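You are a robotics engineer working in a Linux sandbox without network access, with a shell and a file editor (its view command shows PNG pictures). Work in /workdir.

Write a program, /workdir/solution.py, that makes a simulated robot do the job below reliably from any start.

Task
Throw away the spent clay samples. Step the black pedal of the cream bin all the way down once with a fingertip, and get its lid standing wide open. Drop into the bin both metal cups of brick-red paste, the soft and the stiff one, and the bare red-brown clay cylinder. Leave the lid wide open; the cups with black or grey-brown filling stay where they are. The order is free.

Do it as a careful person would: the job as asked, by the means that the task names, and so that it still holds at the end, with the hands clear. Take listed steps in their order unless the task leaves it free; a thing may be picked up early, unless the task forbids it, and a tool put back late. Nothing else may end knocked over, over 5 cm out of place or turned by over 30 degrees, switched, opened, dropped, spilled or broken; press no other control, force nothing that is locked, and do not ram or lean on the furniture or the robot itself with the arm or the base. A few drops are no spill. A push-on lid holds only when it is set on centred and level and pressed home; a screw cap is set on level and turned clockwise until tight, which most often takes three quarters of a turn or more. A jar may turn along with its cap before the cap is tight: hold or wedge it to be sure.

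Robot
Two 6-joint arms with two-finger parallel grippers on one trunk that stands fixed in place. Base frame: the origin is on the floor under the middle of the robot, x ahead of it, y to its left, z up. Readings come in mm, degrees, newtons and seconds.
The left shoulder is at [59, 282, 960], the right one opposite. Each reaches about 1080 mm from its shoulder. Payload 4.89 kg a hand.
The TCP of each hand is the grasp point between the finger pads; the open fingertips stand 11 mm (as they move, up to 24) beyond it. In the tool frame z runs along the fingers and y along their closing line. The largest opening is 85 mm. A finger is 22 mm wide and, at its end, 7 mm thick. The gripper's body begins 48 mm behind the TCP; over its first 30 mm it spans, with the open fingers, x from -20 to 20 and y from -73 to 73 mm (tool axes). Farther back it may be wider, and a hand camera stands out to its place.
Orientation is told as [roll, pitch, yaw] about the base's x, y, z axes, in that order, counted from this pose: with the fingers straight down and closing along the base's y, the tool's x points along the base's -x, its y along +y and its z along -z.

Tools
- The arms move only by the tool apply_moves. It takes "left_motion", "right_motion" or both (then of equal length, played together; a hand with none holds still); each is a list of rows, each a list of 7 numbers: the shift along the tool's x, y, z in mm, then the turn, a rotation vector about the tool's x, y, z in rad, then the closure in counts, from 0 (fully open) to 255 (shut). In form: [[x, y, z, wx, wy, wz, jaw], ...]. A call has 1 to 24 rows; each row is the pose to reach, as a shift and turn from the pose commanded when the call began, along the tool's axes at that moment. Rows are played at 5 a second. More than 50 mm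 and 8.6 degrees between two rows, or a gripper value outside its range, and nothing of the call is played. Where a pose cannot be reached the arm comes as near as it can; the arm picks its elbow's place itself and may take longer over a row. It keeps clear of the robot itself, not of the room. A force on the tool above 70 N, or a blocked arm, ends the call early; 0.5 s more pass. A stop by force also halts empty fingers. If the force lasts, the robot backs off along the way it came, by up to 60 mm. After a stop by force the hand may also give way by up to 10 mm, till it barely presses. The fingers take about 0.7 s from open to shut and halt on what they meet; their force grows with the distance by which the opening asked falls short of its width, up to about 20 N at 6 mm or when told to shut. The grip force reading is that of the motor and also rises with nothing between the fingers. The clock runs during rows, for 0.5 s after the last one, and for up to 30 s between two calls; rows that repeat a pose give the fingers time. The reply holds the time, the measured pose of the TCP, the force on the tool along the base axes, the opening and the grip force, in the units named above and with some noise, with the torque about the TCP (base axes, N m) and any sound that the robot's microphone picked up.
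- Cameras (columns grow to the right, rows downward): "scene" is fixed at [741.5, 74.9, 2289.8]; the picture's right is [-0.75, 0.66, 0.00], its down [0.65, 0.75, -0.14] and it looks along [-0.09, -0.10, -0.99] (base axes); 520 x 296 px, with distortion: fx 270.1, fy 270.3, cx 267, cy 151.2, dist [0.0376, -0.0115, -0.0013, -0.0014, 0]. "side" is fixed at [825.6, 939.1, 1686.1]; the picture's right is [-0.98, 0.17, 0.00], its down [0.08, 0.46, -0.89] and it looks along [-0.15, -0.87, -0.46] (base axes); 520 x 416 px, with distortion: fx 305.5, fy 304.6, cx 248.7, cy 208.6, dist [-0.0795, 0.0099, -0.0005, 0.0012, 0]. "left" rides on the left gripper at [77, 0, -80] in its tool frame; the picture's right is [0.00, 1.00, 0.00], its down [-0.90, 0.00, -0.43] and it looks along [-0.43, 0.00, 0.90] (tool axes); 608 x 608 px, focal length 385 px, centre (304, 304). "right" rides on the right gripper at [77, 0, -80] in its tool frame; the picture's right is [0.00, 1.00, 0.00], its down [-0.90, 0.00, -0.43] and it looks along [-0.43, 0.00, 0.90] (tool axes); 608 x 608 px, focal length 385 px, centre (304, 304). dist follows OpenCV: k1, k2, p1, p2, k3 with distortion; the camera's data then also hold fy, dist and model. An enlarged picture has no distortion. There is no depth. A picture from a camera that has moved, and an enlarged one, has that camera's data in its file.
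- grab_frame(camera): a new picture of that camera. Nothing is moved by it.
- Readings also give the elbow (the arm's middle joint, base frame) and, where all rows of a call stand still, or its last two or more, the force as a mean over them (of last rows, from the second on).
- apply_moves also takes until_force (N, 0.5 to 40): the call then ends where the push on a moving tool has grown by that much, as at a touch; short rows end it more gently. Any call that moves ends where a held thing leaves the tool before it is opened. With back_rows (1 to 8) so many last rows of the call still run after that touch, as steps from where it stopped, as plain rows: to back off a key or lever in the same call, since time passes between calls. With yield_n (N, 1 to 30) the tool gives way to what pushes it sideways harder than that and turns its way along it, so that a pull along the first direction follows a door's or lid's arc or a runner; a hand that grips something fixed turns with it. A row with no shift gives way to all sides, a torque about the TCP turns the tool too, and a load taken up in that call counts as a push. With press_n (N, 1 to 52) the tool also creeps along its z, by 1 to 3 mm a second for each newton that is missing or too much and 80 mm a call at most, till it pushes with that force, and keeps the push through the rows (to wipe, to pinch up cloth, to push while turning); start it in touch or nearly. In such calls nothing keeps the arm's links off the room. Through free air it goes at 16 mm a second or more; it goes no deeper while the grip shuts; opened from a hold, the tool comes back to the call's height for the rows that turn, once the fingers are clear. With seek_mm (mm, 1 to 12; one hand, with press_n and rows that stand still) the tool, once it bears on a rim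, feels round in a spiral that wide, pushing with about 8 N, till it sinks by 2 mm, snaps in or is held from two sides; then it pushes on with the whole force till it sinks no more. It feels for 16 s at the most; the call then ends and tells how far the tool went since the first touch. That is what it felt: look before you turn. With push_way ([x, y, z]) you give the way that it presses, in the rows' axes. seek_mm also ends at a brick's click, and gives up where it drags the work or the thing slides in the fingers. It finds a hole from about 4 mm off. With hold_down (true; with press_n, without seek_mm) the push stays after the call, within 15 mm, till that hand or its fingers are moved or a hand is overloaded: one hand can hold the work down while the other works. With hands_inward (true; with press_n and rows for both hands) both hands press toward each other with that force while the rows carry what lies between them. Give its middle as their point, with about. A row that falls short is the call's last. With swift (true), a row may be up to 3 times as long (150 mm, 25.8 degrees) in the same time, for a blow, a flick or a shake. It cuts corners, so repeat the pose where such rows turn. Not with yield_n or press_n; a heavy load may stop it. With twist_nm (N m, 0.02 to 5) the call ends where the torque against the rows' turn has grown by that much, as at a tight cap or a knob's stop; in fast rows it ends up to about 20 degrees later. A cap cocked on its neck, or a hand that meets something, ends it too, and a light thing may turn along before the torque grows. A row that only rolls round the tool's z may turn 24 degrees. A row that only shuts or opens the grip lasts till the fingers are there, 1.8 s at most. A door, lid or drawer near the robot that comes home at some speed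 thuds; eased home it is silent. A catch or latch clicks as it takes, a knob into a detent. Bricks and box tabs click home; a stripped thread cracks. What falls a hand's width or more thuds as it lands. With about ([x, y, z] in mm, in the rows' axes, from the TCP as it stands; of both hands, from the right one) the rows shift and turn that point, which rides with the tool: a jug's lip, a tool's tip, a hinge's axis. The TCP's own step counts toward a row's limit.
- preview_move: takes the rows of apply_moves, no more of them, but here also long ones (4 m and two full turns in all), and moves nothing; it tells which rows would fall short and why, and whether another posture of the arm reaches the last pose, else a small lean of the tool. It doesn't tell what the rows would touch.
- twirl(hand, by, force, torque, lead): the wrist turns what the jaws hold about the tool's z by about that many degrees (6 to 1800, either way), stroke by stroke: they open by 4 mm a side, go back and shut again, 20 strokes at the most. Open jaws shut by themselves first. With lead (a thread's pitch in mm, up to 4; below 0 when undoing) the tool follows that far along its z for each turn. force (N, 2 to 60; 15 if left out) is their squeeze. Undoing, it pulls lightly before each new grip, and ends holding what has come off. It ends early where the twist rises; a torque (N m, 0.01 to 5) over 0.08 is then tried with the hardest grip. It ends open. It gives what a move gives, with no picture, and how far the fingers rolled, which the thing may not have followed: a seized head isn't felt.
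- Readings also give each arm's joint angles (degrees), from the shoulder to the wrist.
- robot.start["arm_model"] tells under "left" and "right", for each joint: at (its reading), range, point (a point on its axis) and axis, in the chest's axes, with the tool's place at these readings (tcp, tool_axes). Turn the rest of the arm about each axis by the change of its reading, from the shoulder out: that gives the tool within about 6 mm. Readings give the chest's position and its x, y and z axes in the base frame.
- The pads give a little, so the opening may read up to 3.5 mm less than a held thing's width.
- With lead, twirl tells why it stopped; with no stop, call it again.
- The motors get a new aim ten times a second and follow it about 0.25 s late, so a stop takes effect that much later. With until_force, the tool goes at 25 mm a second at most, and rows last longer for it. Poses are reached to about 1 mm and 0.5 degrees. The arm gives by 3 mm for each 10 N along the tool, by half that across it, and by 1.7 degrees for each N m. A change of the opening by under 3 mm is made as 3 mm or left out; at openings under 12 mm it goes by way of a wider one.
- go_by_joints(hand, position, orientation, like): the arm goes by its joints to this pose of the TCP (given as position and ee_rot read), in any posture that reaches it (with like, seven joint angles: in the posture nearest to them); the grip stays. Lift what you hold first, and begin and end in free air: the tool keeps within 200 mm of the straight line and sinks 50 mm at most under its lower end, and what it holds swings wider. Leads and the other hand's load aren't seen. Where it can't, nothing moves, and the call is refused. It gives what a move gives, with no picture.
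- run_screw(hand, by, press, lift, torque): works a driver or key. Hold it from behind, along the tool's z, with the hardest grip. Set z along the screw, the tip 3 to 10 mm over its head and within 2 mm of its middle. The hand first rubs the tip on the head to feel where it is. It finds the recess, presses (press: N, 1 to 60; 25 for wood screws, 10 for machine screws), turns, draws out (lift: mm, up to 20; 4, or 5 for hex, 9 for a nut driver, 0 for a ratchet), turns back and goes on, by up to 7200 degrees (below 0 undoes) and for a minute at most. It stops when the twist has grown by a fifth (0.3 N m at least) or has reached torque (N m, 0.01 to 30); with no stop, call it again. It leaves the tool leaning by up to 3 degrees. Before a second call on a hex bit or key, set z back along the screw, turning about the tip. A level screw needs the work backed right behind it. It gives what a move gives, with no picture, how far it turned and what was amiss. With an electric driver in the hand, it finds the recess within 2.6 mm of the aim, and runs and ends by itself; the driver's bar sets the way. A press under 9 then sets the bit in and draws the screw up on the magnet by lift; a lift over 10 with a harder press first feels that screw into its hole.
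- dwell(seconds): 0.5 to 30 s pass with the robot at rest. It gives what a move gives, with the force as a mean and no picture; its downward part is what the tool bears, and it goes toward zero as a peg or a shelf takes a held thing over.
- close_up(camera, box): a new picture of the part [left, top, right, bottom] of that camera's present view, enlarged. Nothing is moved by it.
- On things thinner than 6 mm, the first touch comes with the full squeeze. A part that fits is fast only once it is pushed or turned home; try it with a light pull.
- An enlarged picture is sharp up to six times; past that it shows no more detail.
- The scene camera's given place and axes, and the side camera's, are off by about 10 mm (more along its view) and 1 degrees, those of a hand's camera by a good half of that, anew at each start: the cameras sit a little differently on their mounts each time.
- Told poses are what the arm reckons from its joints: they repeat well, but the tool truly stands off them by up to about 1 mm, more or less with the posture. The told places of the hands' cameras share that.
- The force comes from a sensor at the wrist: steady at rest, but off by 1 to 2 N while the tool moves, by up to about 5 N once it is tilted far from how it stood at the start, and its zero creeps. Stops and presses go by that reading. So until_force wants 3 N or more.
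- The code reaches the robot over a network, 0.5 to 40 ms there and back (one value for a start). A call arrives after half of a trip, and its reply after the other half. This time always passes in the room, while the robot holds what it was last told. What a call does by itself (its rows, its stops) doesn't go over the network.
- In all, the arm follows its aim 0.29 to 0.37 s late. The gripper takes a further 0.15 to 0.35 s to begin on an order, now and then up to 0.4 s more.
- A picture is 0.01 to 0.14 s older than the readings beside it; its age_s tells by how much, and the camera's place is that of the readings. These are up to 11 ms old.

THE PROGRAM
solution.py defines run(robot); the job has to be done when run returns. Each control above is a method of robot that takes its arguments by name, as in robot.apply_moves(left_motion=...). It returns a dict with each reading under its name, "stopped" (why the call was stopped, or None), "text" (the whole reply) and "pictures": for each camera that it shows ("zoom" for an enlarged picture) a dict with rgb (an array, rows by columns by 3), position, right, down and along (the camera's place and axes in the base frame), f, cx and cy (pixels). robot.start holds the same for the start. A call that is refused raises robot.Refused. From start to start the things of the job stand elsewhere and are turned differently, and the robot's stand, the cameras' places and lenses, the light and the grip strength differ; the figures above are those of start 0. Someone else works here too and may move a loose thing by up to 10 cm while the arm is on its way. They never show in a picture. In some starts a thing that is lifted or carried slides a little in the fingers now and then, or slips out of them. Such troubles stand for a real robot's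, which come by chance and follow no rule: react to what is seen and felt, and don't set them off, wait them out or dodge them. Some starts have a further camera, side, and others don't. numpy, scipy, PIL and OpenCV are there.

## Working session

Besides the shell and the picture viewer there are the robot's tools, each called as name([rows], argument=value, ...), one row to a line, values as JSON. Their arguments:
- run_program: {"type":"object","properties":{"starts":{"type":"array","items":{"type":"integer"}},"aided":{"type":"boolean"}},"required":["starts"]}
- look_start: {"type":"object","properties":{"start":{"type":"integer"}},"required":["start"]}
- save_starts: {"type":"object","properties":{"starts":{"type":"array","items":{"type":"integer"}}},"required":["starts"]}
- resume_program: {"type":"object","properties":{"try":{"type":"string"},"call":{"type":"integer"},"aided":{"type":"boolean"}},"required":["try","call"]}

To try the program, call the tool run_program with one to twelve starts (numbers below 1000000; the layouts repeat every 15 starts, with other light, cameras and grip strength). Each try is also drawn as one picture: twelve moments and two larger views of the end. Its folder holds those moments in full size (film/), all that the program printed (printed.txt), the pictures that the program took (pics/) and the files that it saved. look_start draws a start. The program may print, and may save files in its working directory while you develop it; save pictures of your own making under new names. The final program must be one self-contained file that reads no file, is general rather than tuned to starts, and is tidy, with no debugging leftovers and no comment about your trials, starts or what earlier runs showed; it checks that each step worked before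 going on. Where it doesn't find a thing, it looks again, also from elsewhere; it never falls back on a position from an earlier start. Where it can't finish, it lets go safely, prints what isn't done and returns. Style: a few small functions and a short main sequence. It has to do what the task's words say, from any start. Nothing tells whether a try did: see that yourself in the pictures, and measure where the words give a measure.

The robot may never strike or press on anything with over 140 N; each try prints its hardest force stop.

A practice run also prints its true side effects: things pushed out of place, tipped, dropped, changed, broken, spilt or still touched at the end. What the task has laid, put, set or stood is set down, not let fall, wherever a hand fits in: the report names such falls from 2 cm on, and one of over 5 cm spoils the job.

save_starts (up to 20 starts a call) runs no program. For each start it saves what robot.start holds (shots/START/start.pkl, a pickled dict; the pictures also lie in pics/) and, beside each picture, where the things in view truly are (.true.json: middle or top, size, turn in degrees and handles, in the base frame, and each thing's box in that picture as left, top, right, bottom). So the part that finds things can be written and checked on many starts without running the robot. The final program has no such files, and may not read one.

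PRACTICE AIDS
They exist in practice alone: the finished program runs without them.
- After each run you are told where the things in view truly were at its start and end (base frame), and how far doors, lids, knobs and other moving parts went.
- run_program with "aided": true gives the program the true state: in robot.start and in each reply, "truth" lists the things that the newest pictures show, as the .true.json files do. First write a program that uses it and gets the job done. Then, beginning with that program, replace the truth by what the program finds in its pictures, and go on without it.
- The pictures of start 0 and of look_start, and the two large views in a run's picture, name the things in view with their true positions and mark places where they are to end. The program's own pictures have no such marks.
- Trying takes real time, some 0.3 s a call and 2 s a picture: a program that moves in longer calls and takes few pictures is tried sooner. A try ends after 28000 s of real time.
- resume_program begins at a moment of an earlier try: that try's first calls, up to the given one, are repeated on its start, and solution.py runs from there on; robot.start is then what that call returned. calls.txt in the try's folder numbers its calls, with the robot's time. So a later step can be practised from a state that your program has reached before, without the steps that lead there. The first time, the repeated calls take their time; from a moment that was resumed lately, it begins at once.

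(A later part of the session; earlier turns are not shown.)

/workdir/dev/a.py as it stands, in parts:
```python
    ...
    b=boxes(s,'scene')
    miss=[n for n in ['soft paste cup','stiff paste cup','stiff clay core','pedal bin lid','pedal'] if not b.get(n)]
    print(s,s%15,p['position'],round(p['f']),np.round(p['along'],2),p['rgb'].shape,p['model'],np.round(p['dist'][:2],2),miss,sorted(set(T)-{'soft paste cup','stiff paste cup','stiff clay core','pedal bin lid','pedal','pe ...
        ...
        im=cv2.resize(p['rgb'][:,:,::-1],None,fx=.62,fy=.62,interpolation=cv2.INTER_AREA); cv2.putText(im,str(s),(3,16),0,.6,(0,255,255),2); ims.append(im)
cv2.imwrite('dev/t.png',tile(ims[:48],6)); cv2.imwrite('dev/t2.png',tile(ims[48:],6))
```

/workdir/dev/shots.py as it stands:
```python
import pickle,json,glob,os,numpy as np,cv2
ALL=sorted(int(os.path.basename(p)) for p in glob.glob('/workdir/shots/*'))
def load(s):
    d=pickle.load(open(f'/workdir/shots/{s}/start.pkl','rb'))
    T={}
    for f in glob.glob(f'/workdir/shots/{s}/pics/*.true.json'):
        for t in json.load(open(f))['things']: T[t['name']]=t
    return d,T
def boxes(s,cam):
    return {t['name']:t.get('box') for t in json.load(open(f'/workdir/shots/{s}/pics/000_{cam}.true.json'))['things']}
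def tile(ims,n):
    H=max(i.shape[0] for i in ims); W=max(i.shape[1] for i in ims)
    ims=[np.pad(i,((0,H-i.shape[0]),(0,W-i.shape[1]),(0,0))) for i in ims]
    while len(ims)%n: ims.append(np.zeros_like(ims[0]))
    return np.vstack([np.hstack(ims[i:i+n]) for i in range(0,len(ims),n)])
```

```bash
cd /workdir; sed -e "s/\[\"[a-z]* joints allow[^\"]*\"//; s/'pedal bin lid'/lid/" runs/009_start0/printed.txt | cut -c1-260 | head -70
```

```text
rest 3.2 left [330.3, 429.5, 1300.0] [-0.1, 0.1, 0.0] F [0.2, -1.0, 0.5] w 85.3 stop None {'pedal': -0.0, lid: -0.0} ]
rest 6.2 right [329.9, -429.4, 1300.3] [0.0, 0.0, 0.0] F [-0.5, 0.1, -0.6] w 85.3 stop None {'pedal': -0.0, lid: -0.0} ]
look 0 left 20.0
look 13.2 left [471.6, -161.8, 1344.9] [-0.1, -19.6, -19.0] F [0.1, 0.4, -0.6] w 85.3 stop None {'pedal': -0.0, lid: -0.0} ]
look 65 right 20.0
look 23.4 right [540.5, -447.3, 1345.0] [-0.1, -19.3, 46.1] F [-0.7, 0.1, -0.3] w 85.3 stop None {'pedal': -0.0, lid: -0.0} ]
look -65 left 17.5
look 31.7 left [697.0, 53.0, 1315.1] [0.2, -29.4, -84.1] F [2.1, 1.4, -0.2] w 85.3 stop None {'pedal': -0.0, lid: -0.0} ]
opening 20.775 left
above 45.3 left [527.1, -250.5, 1069.4] [0.2, -35.1, -0.1] F [-0.1, 0.4, -0.6] w 0.0 stop None {'pedal': -0.0, lid: -0.0} ]
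 47.6 left [567.4, -249.7, 955.3] [0.2, -35.1, -0.1] F [-0.1, -0.4, -0.5] w 0.0 stop None {'pedal': -0.0, lid: -0.0} ]
touch 50.2 left [567.3, -249.7, 939.1] [0.2, -35.1, -0.1] F [-0.6, -0.1, 0.0] w 0.0 stop stopped in row 10 (left hand): the force on the tool changed by as much as was asked; the commanded pose now lies on the row's line, as far along as the tool got {'pedal':
down 52.8 left [567.1, -249.6, 922.0] [0.0, -35.6, 0.1] F [0.5, 0.3, 11.1] w 0.0 stop None {'pedal': 3.9, lid: 41.1} , 'heard: click']
more 54.0 left [567.5, -249.7, 918.1] [0.1, -35.4, 0.1] F [0.3, 0.2, 9.3] w 0.0 stop None {'pedal': 4.8, lid: 50.3} ]
more 55.3 left [567.7, -249.9, 914.6] [0.1, -35.4, 0.1] F [0.5, 0.3, 7.4] w 0.0 stop None {'pedal': 5.6, lid: 58.9} ]
more 56.5 left [567.8, -249.6, 911.9] [0.2, -35.4, 0.0] F [1.2, 1.7, 6.4] w 0.0 stop None {'pedal': 6.2, lid: 65.5} ]
more 57.8 left [567.1, -249.9, 910.4] [0.0, -35.4, 0.1] F [-0.2, 0.9, 8.4] w 0.0 stop None {'pedal': 6.5, lid: 68.2} ]
more 59.0 left [567.1, -249.9, 910.3] [0.0, -35.5, 0.1] F [-0.6, 1.4, 12.0] w 0.0 stop None {'pedal': 6.5, lid: 68.2} ]
push 17.25
before push 63.7 right [713.4, -249.7, 1403.4] [-0.5, -80.0, 0.4] F [2.0, 0.9, -4.1] w 0.0 stop None {'pedal': 6.5, lid: 68.2} ]
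push 0 65.0 right [726.3, -250.4, 1403.5] [-0.5, -80.0, 0.4] F [1.5, 1.4, -3.3] w 0.0 stop None {'pedal': 6.5, lid: 68.2} ]
push 1 66.3 right [739.7, -249.7, 1403.8] [-0.5, -80.0, 0.4] F [2.3, 1.5, -4.0] w 0.0 stop None {'pedal': 6.5, lid: 68.2} ]
push 2 67.5 right [752.3, -249.8, 1403.8] [-0.5, -80.0, 0.3] F [1.4, 0.9, -3.9] w 0.0 stop None {'pedal': 6.5, lid: 68.6} ]
push 3 69.6 right [765.8, -250.6, 1404.0] [-0.5, -80.0, 0.4] F [1.3, 1.2, -3.4] w 0.0 stop None {'pedal': 6.5, lid: 72.2} ]
push 4 70.9 right [779.2, -250.8, 1403.8] [-0.5, -80.0, 0.4] F [1.3, 1.2, -3.9] w 0.0 stop None {'pedal': 6.5, lid: 75.8} ]
push 5 72.1 right [792.5, -251.0, 1403.7] [-0.5, -80.0, 0.4] F [1.1, 1.6, -3.7] w 0.0 stop None {'pedal': 6.5, lid: 79.6} ]
push 6 73.3 right [805.0, -251.0, 1403.5] [-0.5, -80.0, 0.4] F [1.6, 1.7, -3.8] w 0.0 stop None {'pedal': 6.5, lid: 83.3} ]
push 7 75.4 right [817.9, -250.8, 1404.1] [-0.5, -80.0, 0.4] F [1.8, 1.5, -3.5] w 0.0 stop None {'pedal': 6.5, lid: 87.3} ]
push 8 76.7 right [830.4, -250.4, 1404.1] [-0.5, -80.0, 0.4] F [2.3, 0.9, -3.3] w 0.0 stop None {'pedal': 6.5, lid: 90.9} ]
push 9 78.2 right [841.1, -250.1, 1403.8] [-0.4, -80.0, 0.3] F [1.9, 1.0, -3.5] w 0.0 stop stopped in row 3 (right hand): the force on the tool changed by as much as was asked; the commanded pose now lies on the row's line, as far along as the tool got {'pedal
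back 80.4 right [713.7, -250.4, 1402.9] [-0.4, -80.0, 0.3] F [2.6, 1.3, -3.6] w 0.0 stop None {'pedal': 6.5, lid: 94.0} ]
released 88.2 left [567.6, -249.9, 980.2] [0.0, -35.5, 0.1] F [-0.4, -0.9, -0.9] w 0.0 stop None {'pedal': -0.0, lid: 94.0} ]
stiff clay core grasp 20.0 [686. 435. 908.]
hover 102.6 left [675.7, 432.2, 1046.3] [-0.3, -20.0, 13.6] F [-0.8, -0.6, -0.2] w 85.3 stop None {'pedal': -0.0, lid: 94.0} ]
down 107.1 left [685.8, 435.3, 908.3] [0.5, -20.0, 13.9] F [-0.6, -0.2, 0.1] w 85.3 stop None {'pedal': -0.0, lid: 94.0} ]
grip 109.4 left [685.7, 435.3, 908.4] [0.4, -20.0, 13.9] F [-0.6, -0.4, 0.1] w 42.2 stop None {'pedal': -0.0, lid: 94.0} ]
lifted 111.7 left [676.2, 432.9, 1046.1] [-0.3, -20.1, 13.6] F [-0.2, -0.5, -1.8] w 42.2 stop None {'pedal': -0.0, lid: 94.0} ]
over 119.7 left [729.8, -250.0, 1284.3] [-0.6, -55.0, -37.6] F [2.3, 2.0, -2.0] w 42.2 stop None {'pedal': -0.0, lid: 94.0} ]
let go 121.8 left [729.7, -250.0, 1283.8] [0.0, -55.1, -38.6] F [2.8, 1.2, -0.5] w 85.3 stop None {'pedal': -0.0, lid: 94.0} , 'heard: thud']
stiff paste cup grasp 20.0 [715. -37. 906.]
hover 127.6 left [705.8, -32.6, 1043.8] [0.1, -20.2, -26.0] F [0.7, -0.1, -0.6] w 85.3 stop None {'pedal': -0.0, lid: 94.0} ]
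down 132.1 left [714.7, -37.1, 906.0] [0.1, -20.1, -26.0] F [0.3, 0.0, -0.6] w 85.3 stop None {'pedal': -0.0, lid: 94.0} ]
grip 134.8 left [714.7, -37.1, 906.1] [0.1, -20.0, -26.0] F [0.6, -0.1, -0.4] w 0.0 stop None {'pedal': -0.0, lid: 94.0} ]
lifted 137.0 left [706.3, -31.8, 1044.1] [0.1, -20.0, -26.0] F [0.7, -0.1, -1.2] w 0.0 stop None {'pedal': -0.0, lid: 94.0} ]
let go 139.5 left [706.4, -31.7, 1043.9] [-0.2, -19.9, -25.9] F [0.3, 0.5, -0.6] w 84.7 stop None {'pedal': -0.0, lid: 94.0} ]
TROUBLE None 0.0
{'name': 'stiff paste cup', 'centre': [769.0, 38.0, 895.0], 'size': [64.0, 64.0, 50.0], 'yaw': 158.0, 'tilt': 0, 'foot_top_z': [870.0, 920.0]}
stiff paste cup grasp 20.0 [769.  38. 906.]
hover 157.5 left [759.6, 41.6, 1043.9] [0.1, -19.9, -18.9] F [0.1, -0.1, -0.5] w 84.7 stop None {'pedal': -0.0, lid: 94.0} ]
down 162.2 left [769.6, 37.9, 906.0] [0.1, -19.9, -18.9] F [0.3, 0.1, -0.7] w 84.7 stop None {'pedal': -0.0, lid: 94.0} ]
grip 164.3 left [769.6, 37.9, 906.2] [0.1, -19.9, -19.1] F [-0.1, 0.4, 0.2] w 63.9 stop None {'pedal': -0.0, lid: 94.0} ]
lifted 166.6 left [758.1, 41.3, 1044.4] [0.1, -19.9, -19.1] F [0.7, 0.2, -4.1] w 63.9 stop None {'pedal': -0.0, lid: 94.0} ]
over 172.8 left [729.9, -250.3, 1283.1] [0.1, -55.3, -38.5] F [3.0, 1.4, -3.6] w 63.6 stop None {'pedal': -0.0, lid: 94.0} ]
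let go 174.7 left [730.0, -250.2, 1283.0] [0.1, -55.3, -38.5] F [2.5, 1.4, -0.4] w 85.3 stop None {'pedal': -0.0, lid: 94.0} , 'heard: thud']
soft paste cup grasp 20.0 [897. 109. 908.]
hover 181.3 left [886.1, 111.1, 1046.5] [-0.1, -20.1, -11.6] F [0.4, -0.1, -0.5] w 85.3 stop None {'pedal': -0.0, lid: 94.0} ]
down 185.9 left [897.1, 109.2, 908.1] [-0.1, -19.9, -11.6] F [0.3, 0.0, 0.2] w 85.3 stop None {'pedal': -0.0, lid: 94.0} ]
grip 187.9 left [897.0, 109.2, 908.2] [-0.1, -19.9, -11.6] F [-0.1, -0.3, 0.0] w 63.9 stop None {'pedal': -0.0, lid: 94.0} ]
lifted 190.2 left [887.0, 111.2, 1046.3] [-0.1, -19.9, -11.6] F [0.4, -0.1, -3.7] w 63.9 stop None {'pedal': -0.0, lid: 94.0} ]
over 196.4 left [729.8, -249.4, 1282.9] [0.5, -55.1, -39.0] F [2.7, 1.6, -3.5] w 63.9 stop None {'pedal': -0.0, lid: 94.0} ]
let go 198.5 left [729.9, -249.8, 1282.5] [0.4, -55.0, -39.0] F [2.4, 0.9, -0.3] w 85.3 stop None {'pedal': -0.0, lid: 94.0} , 'heard: thud']
```

View /workdir/runs/009_start0/film.png

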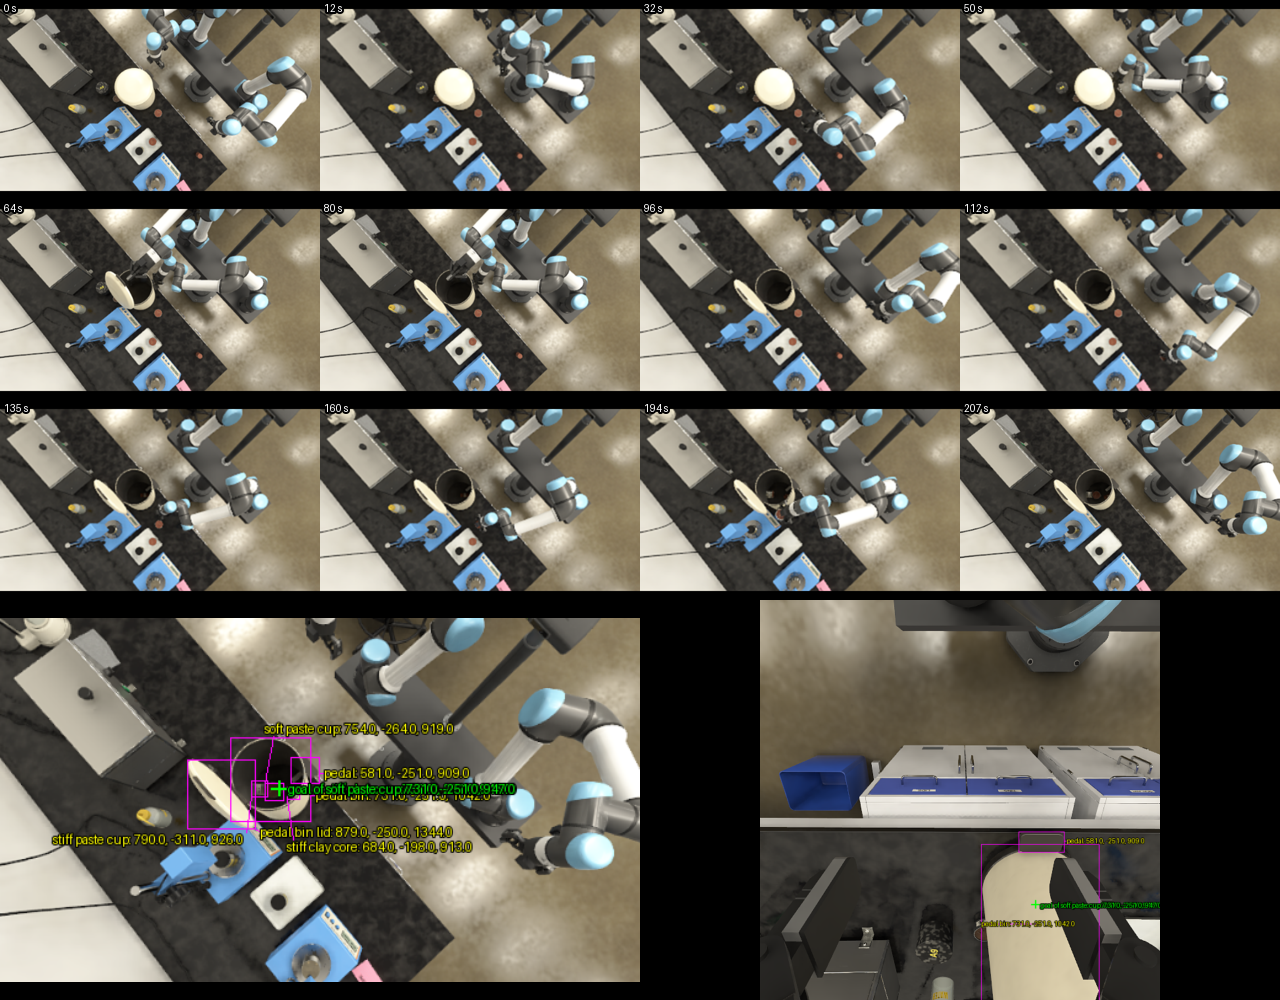

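```bash
cd /workdir; cat > dev/viewlog.py <<'E'
import sys; sys.path.insert(0,'dev')
from shots import *
L=pickle.load(open(sys.argv[1]+'/log.pkl','rb'))
ims=[]
for tag,p,T,r in L:
    if tag.startswith('start'): continue
    if len(sys.argv)>2 and not any(k in tag for k in sys.argv[2:]): continue
    im=p['rgb'][:,:,::-1]; k=min(380/im.shape[1],380/im.shape[0]); im=cv2.resize(im,None,fx=k,fy=k,interpolation=cv2.INTER_AREA)
    cv2.putText(im,tag,(3,16),0,.55,(0,255,255),2); ims.append(im)
cv2.imwrite('dev/t.png',tile(ims,6))
E
python3 dev/viewlog.py runs/009_start0; python3 -c "
import pickle
for tag,p,T,r in pickle.load(open('runs/009_start0/log.pkl','rb')):
    print(tag,r.get('t'),T.get('stiff paste cup',{}).get('centre'))"
```

```text
start_scene None [789.0, -310.0, 926.0]
start_right None [789.0, -310.0, 926.0]
start_left None [789.0, -310.0, 926.0]
start_side None [789.0, -310.0, 926.0]
scene None [715.0, -37.0, 895.0]
binzoom None [715.0, -37.0, 895.0]
bin0 None [715.0, -37.0, 895.0]
bin65 None [715.0, -37.0, 895.0]
bin-65 None [715.0, -37.0, 895.0]
pedal None [715.0, -37.0, 895.0]
ajar None [715.0, -37.0, 895.0]
ajar_scene None [715.0, -37.0, 895.0]
wide None [715.0, -37.0, 895.0]
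wide_scene None [715.0, -37.0, 895.0]
scene2 None [715.0, -37.0, 895.0]
hover stiff clay core None [715.0, -37.0, 895.0]
around stiff clay core None [715.0, -37.0, 895.0]
held stiff clay core None [715.0, -37.0, 895.0]
over stiff clay core None [715.0, -37.0, 895.0]
hover stiff paste cup None [715.0, -37.0, 895.0]
around stiff paste cup None [769.0, 38.0, 895.0]
held stiff paste cup None [769.0, 38.0, 895.0]
trouble None [769.0, 38.0, 895.0]
trouble_scene None [769.0, 38.0, 895.0]
hover stiff paste cup None [769.0, 38.0, 895.0]
around stiff paste cup None [769.0, 38.0, 895.0]
held stiff paste cup None [758.0, 41.0, 1033.0]
over stiff paste cup None [734.0, -254.0, 1273.0]
hover soft paste cup None [789.0, -310.0, 926.0]
around soft paste cup None [789.0, -310.0, 926.0]
held soft paste cup None [789.0, -310.0, 926.0]
over soft paste cup None [789.0, -310.0, 926.0]
end None [790.0, -311.0, 926.0]
```

View /workdir/dev/t.png

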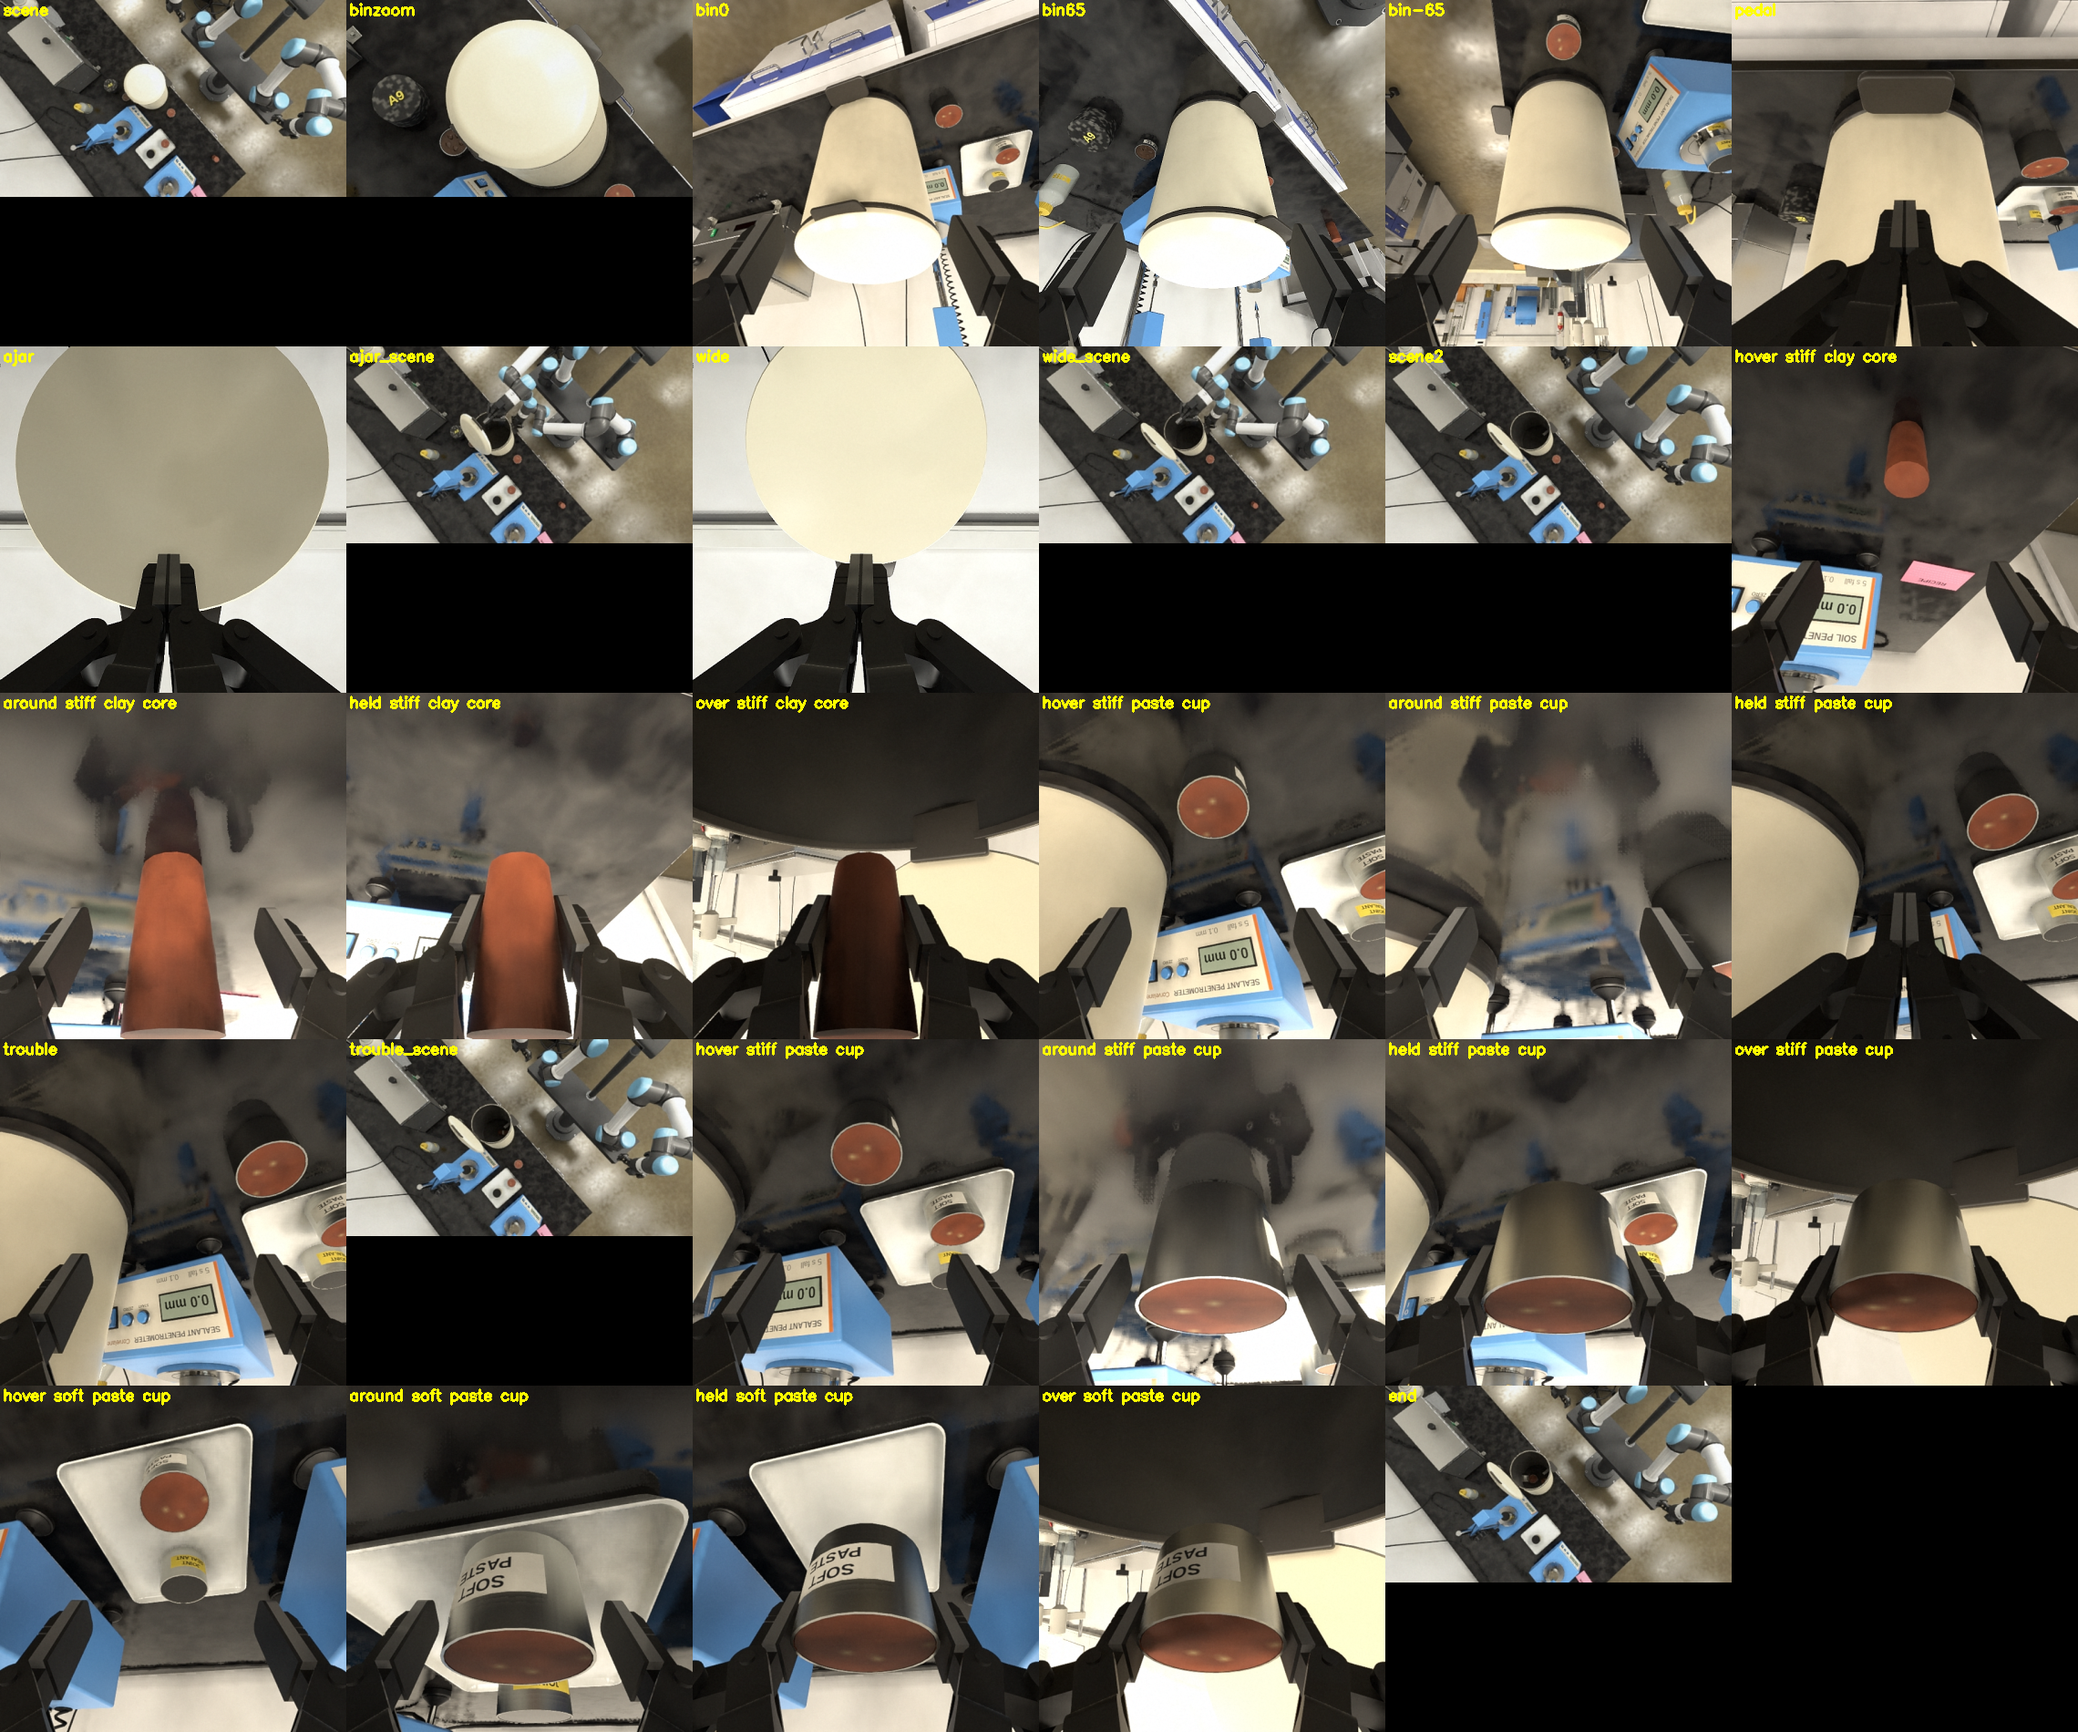

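```bash
cd /workdir && ls && ls dev runs && cat dev/core.py
```

```text
dev
pics
runs
shots
solution.py
start0
dev:
a.py
aided.py
base.py
core.py
geo.py
m_left.png
m_right.png
m_scene.png
m_side.png
mont.py
plan_test.py
shots.py
t.png
t2.png
table.py
viewlog.py

runs:
002_start0
003_start0
003_start1
003_start5
003_start6
004_start0
009_start0
"""Opens the pedal bin and drops the two cups of brick-red paste and the clay core into it.

Lengths are in mm and angles in degrees, in the base frame. A pose is a 4 x 4 matrix.
"""
import itertools
from collections import namedtuple

import cv2
import numpy as np
from scipy import ndimage, optimize
from scipy.spatial.transform import Rotation

UP = np.array([0.0, 0.0, 1.0])
BENCH = 870.0
BIN_RADIUS, RIM, LID_TOP = 125.0, BENCH + 347, BENCH + 380
PEDAL_TOP, PEDAL_REACH, PEDAL_STROKE = BENCH + 44, 158.0, 26.0
LID_AJAR, LID_WIDE = 68.0, 94.0
SIDE = {'left': 1, 'right': -1}
OPEN, SHUT = 0, 255
TIP = 24.0
CAMERA, CAMERA_ALONG, CAMERA_SLANT = np.array([77.0, 0, -80]), np.array([-0.43, 0, 0.903]), 25.5
ROOMY = 20.0


class GiveUp(Exception):
    """A step of the job cannot be finished."""


# ---------------------------------------------------------------- geometry

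def level(heading):
    """Horizontal unit vectors with these headings."""
    angle = np.radians(heading)
    return np.stack([np.cos(angle), np.sin(angle), np.zeros_like(angle)], -1)


def heading_of(vector):
    return np.degrees(np.arctan2(vector[..., 1], vector[..., 0]))


def length(vectors):
    return np.linalg.norm(vectors, axis=-1)


def grid(*ranges):
    """All combinations of the ranges, one array for each range."""
    return np.array(list(itertools.product(*ranges)), float).T


def tool_pose(point, heading, tilt, lean=0.0):
    """Tool at the point, its fingers tilted from straight down toward the heading."""
    angles = np.stack(np.broadcast_arrays(lean, np.negative(tilt), heading), -1)
    turn = Rotation.from_euler('xyz', angles, degrees=True).as_matrix() * [-1, 1, -1]
    pose = np.zeros(np.broadcast_shapes(turn.shape[:-2], np.shape(point)[:-1]) + (4, 4))
    pose[..., :3, :3], pose[..., :3, 3], pose[..., 3, 3] = turn, point, 1
    return pose


def shifted(pose, by=0.0, own=(0, 0, 0)):
    """The pose moved along the base's axes and along its own."""
    pose = pose.copy()
    pose[..., :3, 3] += by + np.einsum('...ij,...j->...i', pose[..., :3, :3], own)
    return pose


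def between(start, end, shares):
    """Poses at these shares of the straight way from start to end."""
    step = np.linalg.inv(start) @ end
    turn = Rotation.from_matrix(step[..., :3, :3].reshape(-1, 3, 3)).as_rotvec()
    turns = Rotation.from_rotvec(np.multiply.outer(shares, turn).reshape(-1, 3)).as_matrix()
    part = np.repeat(step[None], len(shares), 0)
    part[..., :3, :3] = turns.reshape(part.shape[:-2] + (3, 3))
    part[..., :3, 3] = np.multiply.outer(shares, step[..., :3, 3])
    return start @ part


# ---------------------------------------------------------------- the robot's shape and the room's

def hand_balls(opening):
    """Balls (x, y, z, radius) in the tool frame that cover the hand, fingertips first."""
    half, ahead = opening / 2, 24 - 13 * (opening / 85) ** 2
    fingers = [(half + 3, ahead - 9, 9), (half + 5, ahead - 28, 11), (half + 16 + 12 * (1 - opening / 85), -33, 16),
               (48 + opening / 12, -58, 17), (30 + opening / 3, -80, 17)]
    return np.array([(0, side * y, z, r) for y, z, r in fingers for side in (-1, 1)]
                    + [(0, 0, -75, 32), (82, 0, -95, 22), (55, 0, -110, 14), (-40, 0, -98, 28), (0, 0, -125, 42),
                       (0, 0, -165, 42), (0, 0, -205, 44), (0, 0, -242, 46), (0, 0, -272, 46)])


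def arm_balls(hand, poses, opening):
    """Centres and radii of balls that cover hand and arm, and how far the poses are within reach."""
    upper, fore, offset, side = 425.0, 392.0, 134.0, SIDE[hand]
    base = np.array([60.0, 420.0 * side, 960.0])
    wrist = poses[..., :3, 3] - 242 * poses[..., :3, 2]
    swing = np.degrees(np.arcsin(offset / np.maximum(length((wrist - base)[..., :2]), offset)))
    across = level(heading_of(wrist - base) + side * swing + 90)
    link = np.cross(poses[..., :3, 2], across)
    unlocked = np.maximum(length(link), 1e-6)
    link = link / unlocked[..., None]
    shoulder, bend, out = base - side * offset * across, wrist - 100 * link, side * 127 * across
    span = length(bend - shoulder)[..., None]
    line, along = (bend - shoulder) / span, (upper ** 2 - fore ** 2 + span ** 2) / (2 * span)
    elbow = shoulder + along * line + np.sqrt(np.maximum(upper ** 2 - along ** 2, 0)) * np.cross(line, across)
    limbs = [(shoulder, elbow, 6, 66), (elbow + out, bend + out, 7, 60), (bend + 1.15 * out, bend - 20 * link, 3, 52),
             (bend + 45 * link, wrist, 1, 46)]
    limbs = [(a + (b - a) * share, r) for a, b, count, r in limbs for share in np.linspace(0, 1, count)]
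    own = hand_balls(opening)
    centres = poses[..., None, :3, 3] + own[:, :3] @ np.swapaxes(poses[..., :3, :3], -1, -2)
    centres = np.concatenate([centres, np.stack([c for c, _ in limbs], -2)], -2)
    roll = np.degrees(np.arccos(np.clip(-np.sum(link * poses[..., :3, 0], -1), -1, 1)))
    reach = np.min([808 - span[..., 0], span[..., 0] - 280, 200 * (unlocked - 0.4), 160 - roll], 0)
    return centres, np.concatenate([own[:, 3], [r for _, r in limbs]]), reach


def outside(aside, above):
    """Distance to an upright prism from the distances to its wall and its top."""
    return np.where((aside > 0) & (above > 0), np.hypot(aside, above), np.maximum(aside, above))


class Room:
    """What is known of the bin and of everything else that the arms must keep off."""

    def __init__(self):
        self.bin, self.facing, self.lid = None, None, 0.0
        self.posts, self.machines = [], None

    def lid_frame(self, angle):
        """The hinge, and the lid's axes: toward its tab, along the hinge and out of its top."""
        front, turn = level(self.facing), np.radians(angle)
        ahead, top = front * np.cos(turn) + UP * np.sin(turn), UP * np.cos(turn) - front * np.sin(turn)
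        return np.append(self.bin, RIM + 2) - BIN_RADIUS * front, np.array([ahead, np.cross(top, ahead), top])

    def to_lid(self, points, angle):
        hinge, axes = self.lid_frame(angle)
        local = (points - hinge) @ axes.T
        disc = outside(length(local[..., :2] - [BIN_RADIUS, 0]) - 130, abs(local[..., 2] - 13) - 18)
        return np.minimum(disc, length(np.maximum(abs(local - [258, 0, 2]) - [18, 42, 6], 0)))

    def distance(self, points, lid=None):
        posts = self.posts + [(*self.bin, BIN_RADIUS + 3, RIM)]
        if self.facing is None:
            posts = posts + [(*self.bin, BIN_RADIUS + 30, LID_TOP)]
        gaps = [outside(length(points[..., :2] - [x, y]) - radius, points[..., 2] - top) for x, y, radius, top in posts]
        if self.facing is not None:
            gaps.append(self.to_lid(points, self.lid if lid is None else lid))
        if self.machines is not None:
            aside = self.machines(points)
            gaps += [outside(aside, points[..., 2] - BENCH - 165), outside(aside + 65, points[..., 2] - BENCH - 620)]
        return np.min(gaps + [points[..., 2] - BENCH + 12], 0)


# ---------------------------------------------------------------- moving

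class Rig:
    """The robot, with its last readings and moves that are planned round the room."""

    def __init__(self, robot):
        self.robot, self.reply, self.room = robot, robot.start, Room()
        self.jaw, self.laden = dict.fromkeys(SIDE, OPEN), dict.fromkeys(SIDE, False)

    def read(self, hand, name):
        return np.array(self.reply[f'{hand}_{name}'], float)

    def pose(self, hand):
        roll, pitch, yaw = self.read(hand, 'ee_rot')
        return tool_pose(self.read(hand, 'position'), yaw, -pitch, roll)

    def clearance(self, hand, poses, opening=None, other_pose=None, lid=None, touching=False):
        """The least gap to room and other arm at each pose; below zero where it is out of reach."""
        opening = self.read(hand, 'width') if opening is None else opening
        centres, radii, reach = arm_balls(hand, poses, opening)
        if touching:
            centres, radii = centres[..., 4:, :], radii[4:]
        gaps = self.room.distance(centres, lid) - radii
        other = other_hand(hand)
        others, sizes, _ = arm_balls(other, self.pose(other) if other_pose is None else other_pose, 85)
        for centre, size in zip(others, sizes):
            gaps = np.minimum(gaps, length(centres - centre) - radii - size - 25)
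        gap = np.minimum(gaps.min(-1), np.where(reach < 0, reach - ROOMY, np.inf))
        if self.laden[hand]:
            gap = np.minimum(gap, self.room.distance(poses[..., :3, 3]) - 45)
        return np.minimum(gap, ROOMY)

    def play(self, hand, rows, **stops):
        rows = [[*map(float, row), self.jaw[hand]] for row in rows]
        self.reply = self.robot.apply_moves(**{f'{hand}_motion': rows}, **stops)
        return self.reply['stopped']

    def nudge(self, hand, by, speed, **stops):
        """Shifts the commanded pose, slowly and evenly. Returns why it was stopped, if it was."""
        count = int(np.clip(np.ceil(5 * length(by) / speed), 1, 24))
        step = np.append(by @ self.pose(hand)[:3, :3], [0, 0, 0])
        return self.play(hand, np.outer(np.linspace(0, 1, count + 1)[1:], step), **stops)

    def glide(self, hand, goal):
        """Goes straight to the goal, with a soft start and end."""
        for _ in range(5):
            step = np.linalg.inv(self.pose(hand)) @ goal
            step = np.append(step[:3, 3], Rotation.from_matrix(step[:3, :3]).as_rotvec())
            count = int(max(length(step[:3]) / 28, np.degrees(length(step[3:])) / 5)) + 3
            shares = (1 - np.cos(np.linspace(0, np.pi, min(count, 23) + 1)[1:])) / 2 * min(1, 23 / count)
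            stopped = self.play(hand, np.outer(np.append(shares, shares[-1]), step))
            if stopped or length(self.pose(hand)[:3, 3] - goal[:3, 3]) < 4:
                return stopped
        return 'the pose was not reached'

    def route(self, hand, goal):
        """The poses of the shortest clear way to the goal, straight or by one turning point."""
        start, shares = self.pose(hand), np.linspace(0, 1, 17)
        direct = self.clearance(hand, between(start, goal, np.linspace(0, 1, 33)))
        enough = min(direct[0], direct[-1]) - 4
        if direct.min() >= enough:
            return [goal]
        middle = between(start, goal, [0.5])[0]
        top = max(start[2, 3], goal[2, 3])
        points = [middle[:3, 3] * [1, 1, 0] + [x, y, top + z] for x, y, z in grid(
            range(-320, 161, 80), range(-240, 241, 80), (-160, -80, 0, 80, 160)).T]
        points += [[*pose[:2, 3], top + z] for pose in (start, goal) for z in (0, 40, 120)]
        turns = np.array([shifted(pose, point - pose[:3, 3]) for pose in (start, middle, goal) for point in points])
        turns = turns[self.clearance(hand, turns) >= enough]
        turns = turns[np.argsort(length(turns[:, :3, 3] - start[:3, 3]) + length(turns[:, :3, 3] - goal[:3, 3]))]
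        for batch in np.array_split(turns, len(turns) // 40 + 1) if len(turns) else []:
            ways = np.concatenate([between(start, batch, shares), between(batch, goal, shares)])
            clear = self.clearance(hand, ways).min(0) >= enough
            if clear.any():
                return [batch[clear.argmax()], goal]
        return None

    def travel(self, hand, goal):
        """Goes to the goal by a clear way. Returns why it was stopped, if it was."""
        for pose in self.route(hand, goal) or self.detour(hand, goal):
            stopped = self.glide(hand, pose)
            if stopped:
                return stopped

    def detour(self, hand, goal):
        raise GiveUp(f'no clear way for the {hand} arm')

    def grip(self, hand, jaw):
        self.jaw[hand] = jaw
        self.play(hand, np.zeros((4, 6)))
        return self.read(hand, 'width')


def other_hand(hand):
    return 'right' if hand == 'left' else 'left'


def rest_pose(hand):
    return tool_pose([330, 430 * SIDE[hand], 1300], 0, 0)


def best(score, *choices):
    index = np.argmax(score)
    return (score[index], *(choice[index] for choice in choices))


# ---------------------------------------------------------------- choosing poses

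def plan_step(rig, hand):
    """A pose with the shut fingertips on the pedal, leaning away from the bin."""
    room = rig.room
    swing, tilt = grid(range(-60, 61, 15), (25, 30, 35, 45))
    spot = np.append(room.bin, PEDAL_TOP) + PEDAL_REACH * level(room.facing)
    poses = shifted(tool_pose(spot, room.facing + 180 + swing, tilt), own=(-11, 0, -TIP))
    stroke = np.array([shifted(poses, z * UP) for z in (90, 0, -30)])
    gap = rig.clearance(hand, stroke, 0, rest_pose(other_hand(hand)), touching=True).min(0)
    return gap - abs(swing) / 15 - abs(tilt - 25) / 5, poses


def plan_push(rig, hand, other_pose):
    """A pose with the shut fingertips just before the raised lid, and the shift that tips it over."""
    room = rig.room
    height, aside, swing, tilt = grid((125, 150, 180), (-95, -75, -40, 0, 40, 75, 95), range(-90, 91, 15), (65, 80))
    hinge, axes = room.lid_frame(90)
    spot = hinge + np.outer(height, axes[0]) + np.outer(aside, axes[1])
    poses = shifted(tool_pose(spot, room.facing + 180 + swing, tilt), own=(0, 0, -TIP))
    ajar, wide = (np.outer(height / np.tan(np.radians(angle)), level(room.facing)) for angle in (LID_AJAR, LID_WIDE))
    start, end = shifted(poses, ajar + 45 * level(room.facing)), shifted(poses, wide)
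    gap = np.min([rig.clearance(hand, pose, 0, other_pose, lid, True) for pose, lid in (
        (start, LID_AJAR), (shifted(poses, ajar), LID_AJAR), (shifted(end, -15 * level(room.facing)), LID_WIDE))], 0)
    off = np.hypot(height - BIN_RADIUS, aside)
    return best(gap - abs(swing) / 30 - off / 20 - 50 * (off > 100) + (height - 180) / 12 - abs(tilt - 80) / 20, start, end)


def plan_opening(rig):
    """The hand for the pedal and its pose there, such that the other hand gets at the lid."""
    plans = []
    for hand in SIDE:
        scores, poses = plan_step(rig, hand)
        for index in np.argsort(-scores)[:4]:
            push = plan_push(rig, other_hand(hand), shifted(poses[index], -30 * UP))[0]
            plans.append((min(scores[index], push) + (scores[index] + push) / 10, hand, poses[index]))
    return max(plans, key=lambda plan: plan[0])


def plan_drop(rig, hand, tilt_held=35.0):
    room = rig.room
    x, y, swing, tilt = grid((-40, -20, 0, 20), (-40, -20, 0, 20, 40), range(-45, 46, 15), range(15, 76, 10))
    toward = heading_of(room.bin - [60, 282 * SIDE[hand]])
    spot = np.append(room.bin, RIM + 66) + np.outer(x, level(toward)) + np.outer(y, level(toward + 90))
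    poses = tool_pose(spot, toward + swing, tilt)
    gap = rig.clearance(hand, poses, 85, rest_pose(other_hand(hand)))
    off = np.hypot(x, y)
    return best(gap - off / 10 - 50 * (off > 46) - abs(tilt - tilt_held) / 10 - abs(swing) / 30, poses)


def hover(pose):
    return shifted(pose, 110 * UP, own=(0, 0, -30))


def plan_grasp(rig, hand, spot):
    toward = heading_of(spot[:2] - [60, 282 * SIDE[hand]])
    swing, tilt = grid(range(-90, 91, 10), range(0, 51, 5))
    poses = tool_pose(spot, toward + swing, tilt)
    gap = rig.clearance(hand, between(poses, hover(poses), np.linspace(0, 1, 5)), 85, rest_pose(other_hand(hand))).min(0)
    return best(gap - abs(tilt - 20) / 10 - abs(swing) / 30, poses)


def plan_look(rig, hand, target, heading, slope, distance):
    """A pose from which the hand's camera looks at the target, as nearly as it can in the way asked."""
    swing, steeper, farther = grid(range(-40, 41, 10), (-10, 0, 10, 20), (0.85, 1, 1.15, 1.3))
    poses = tool_pose(target, heading + swing, slope + steeper - CAMERA_SLANT)
    poses = shifted(poses, own=-CAMERA - np.outer(distance * farther, CAMERA_ALONG))
    gap = rig.clearance(hand, poses, 85, rest_pose(other_hand(hand)))
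    return best(gap - abs(swing) / 5 - abs(steeper) / 4 - 15 * abs(farther - 1), poses)
```

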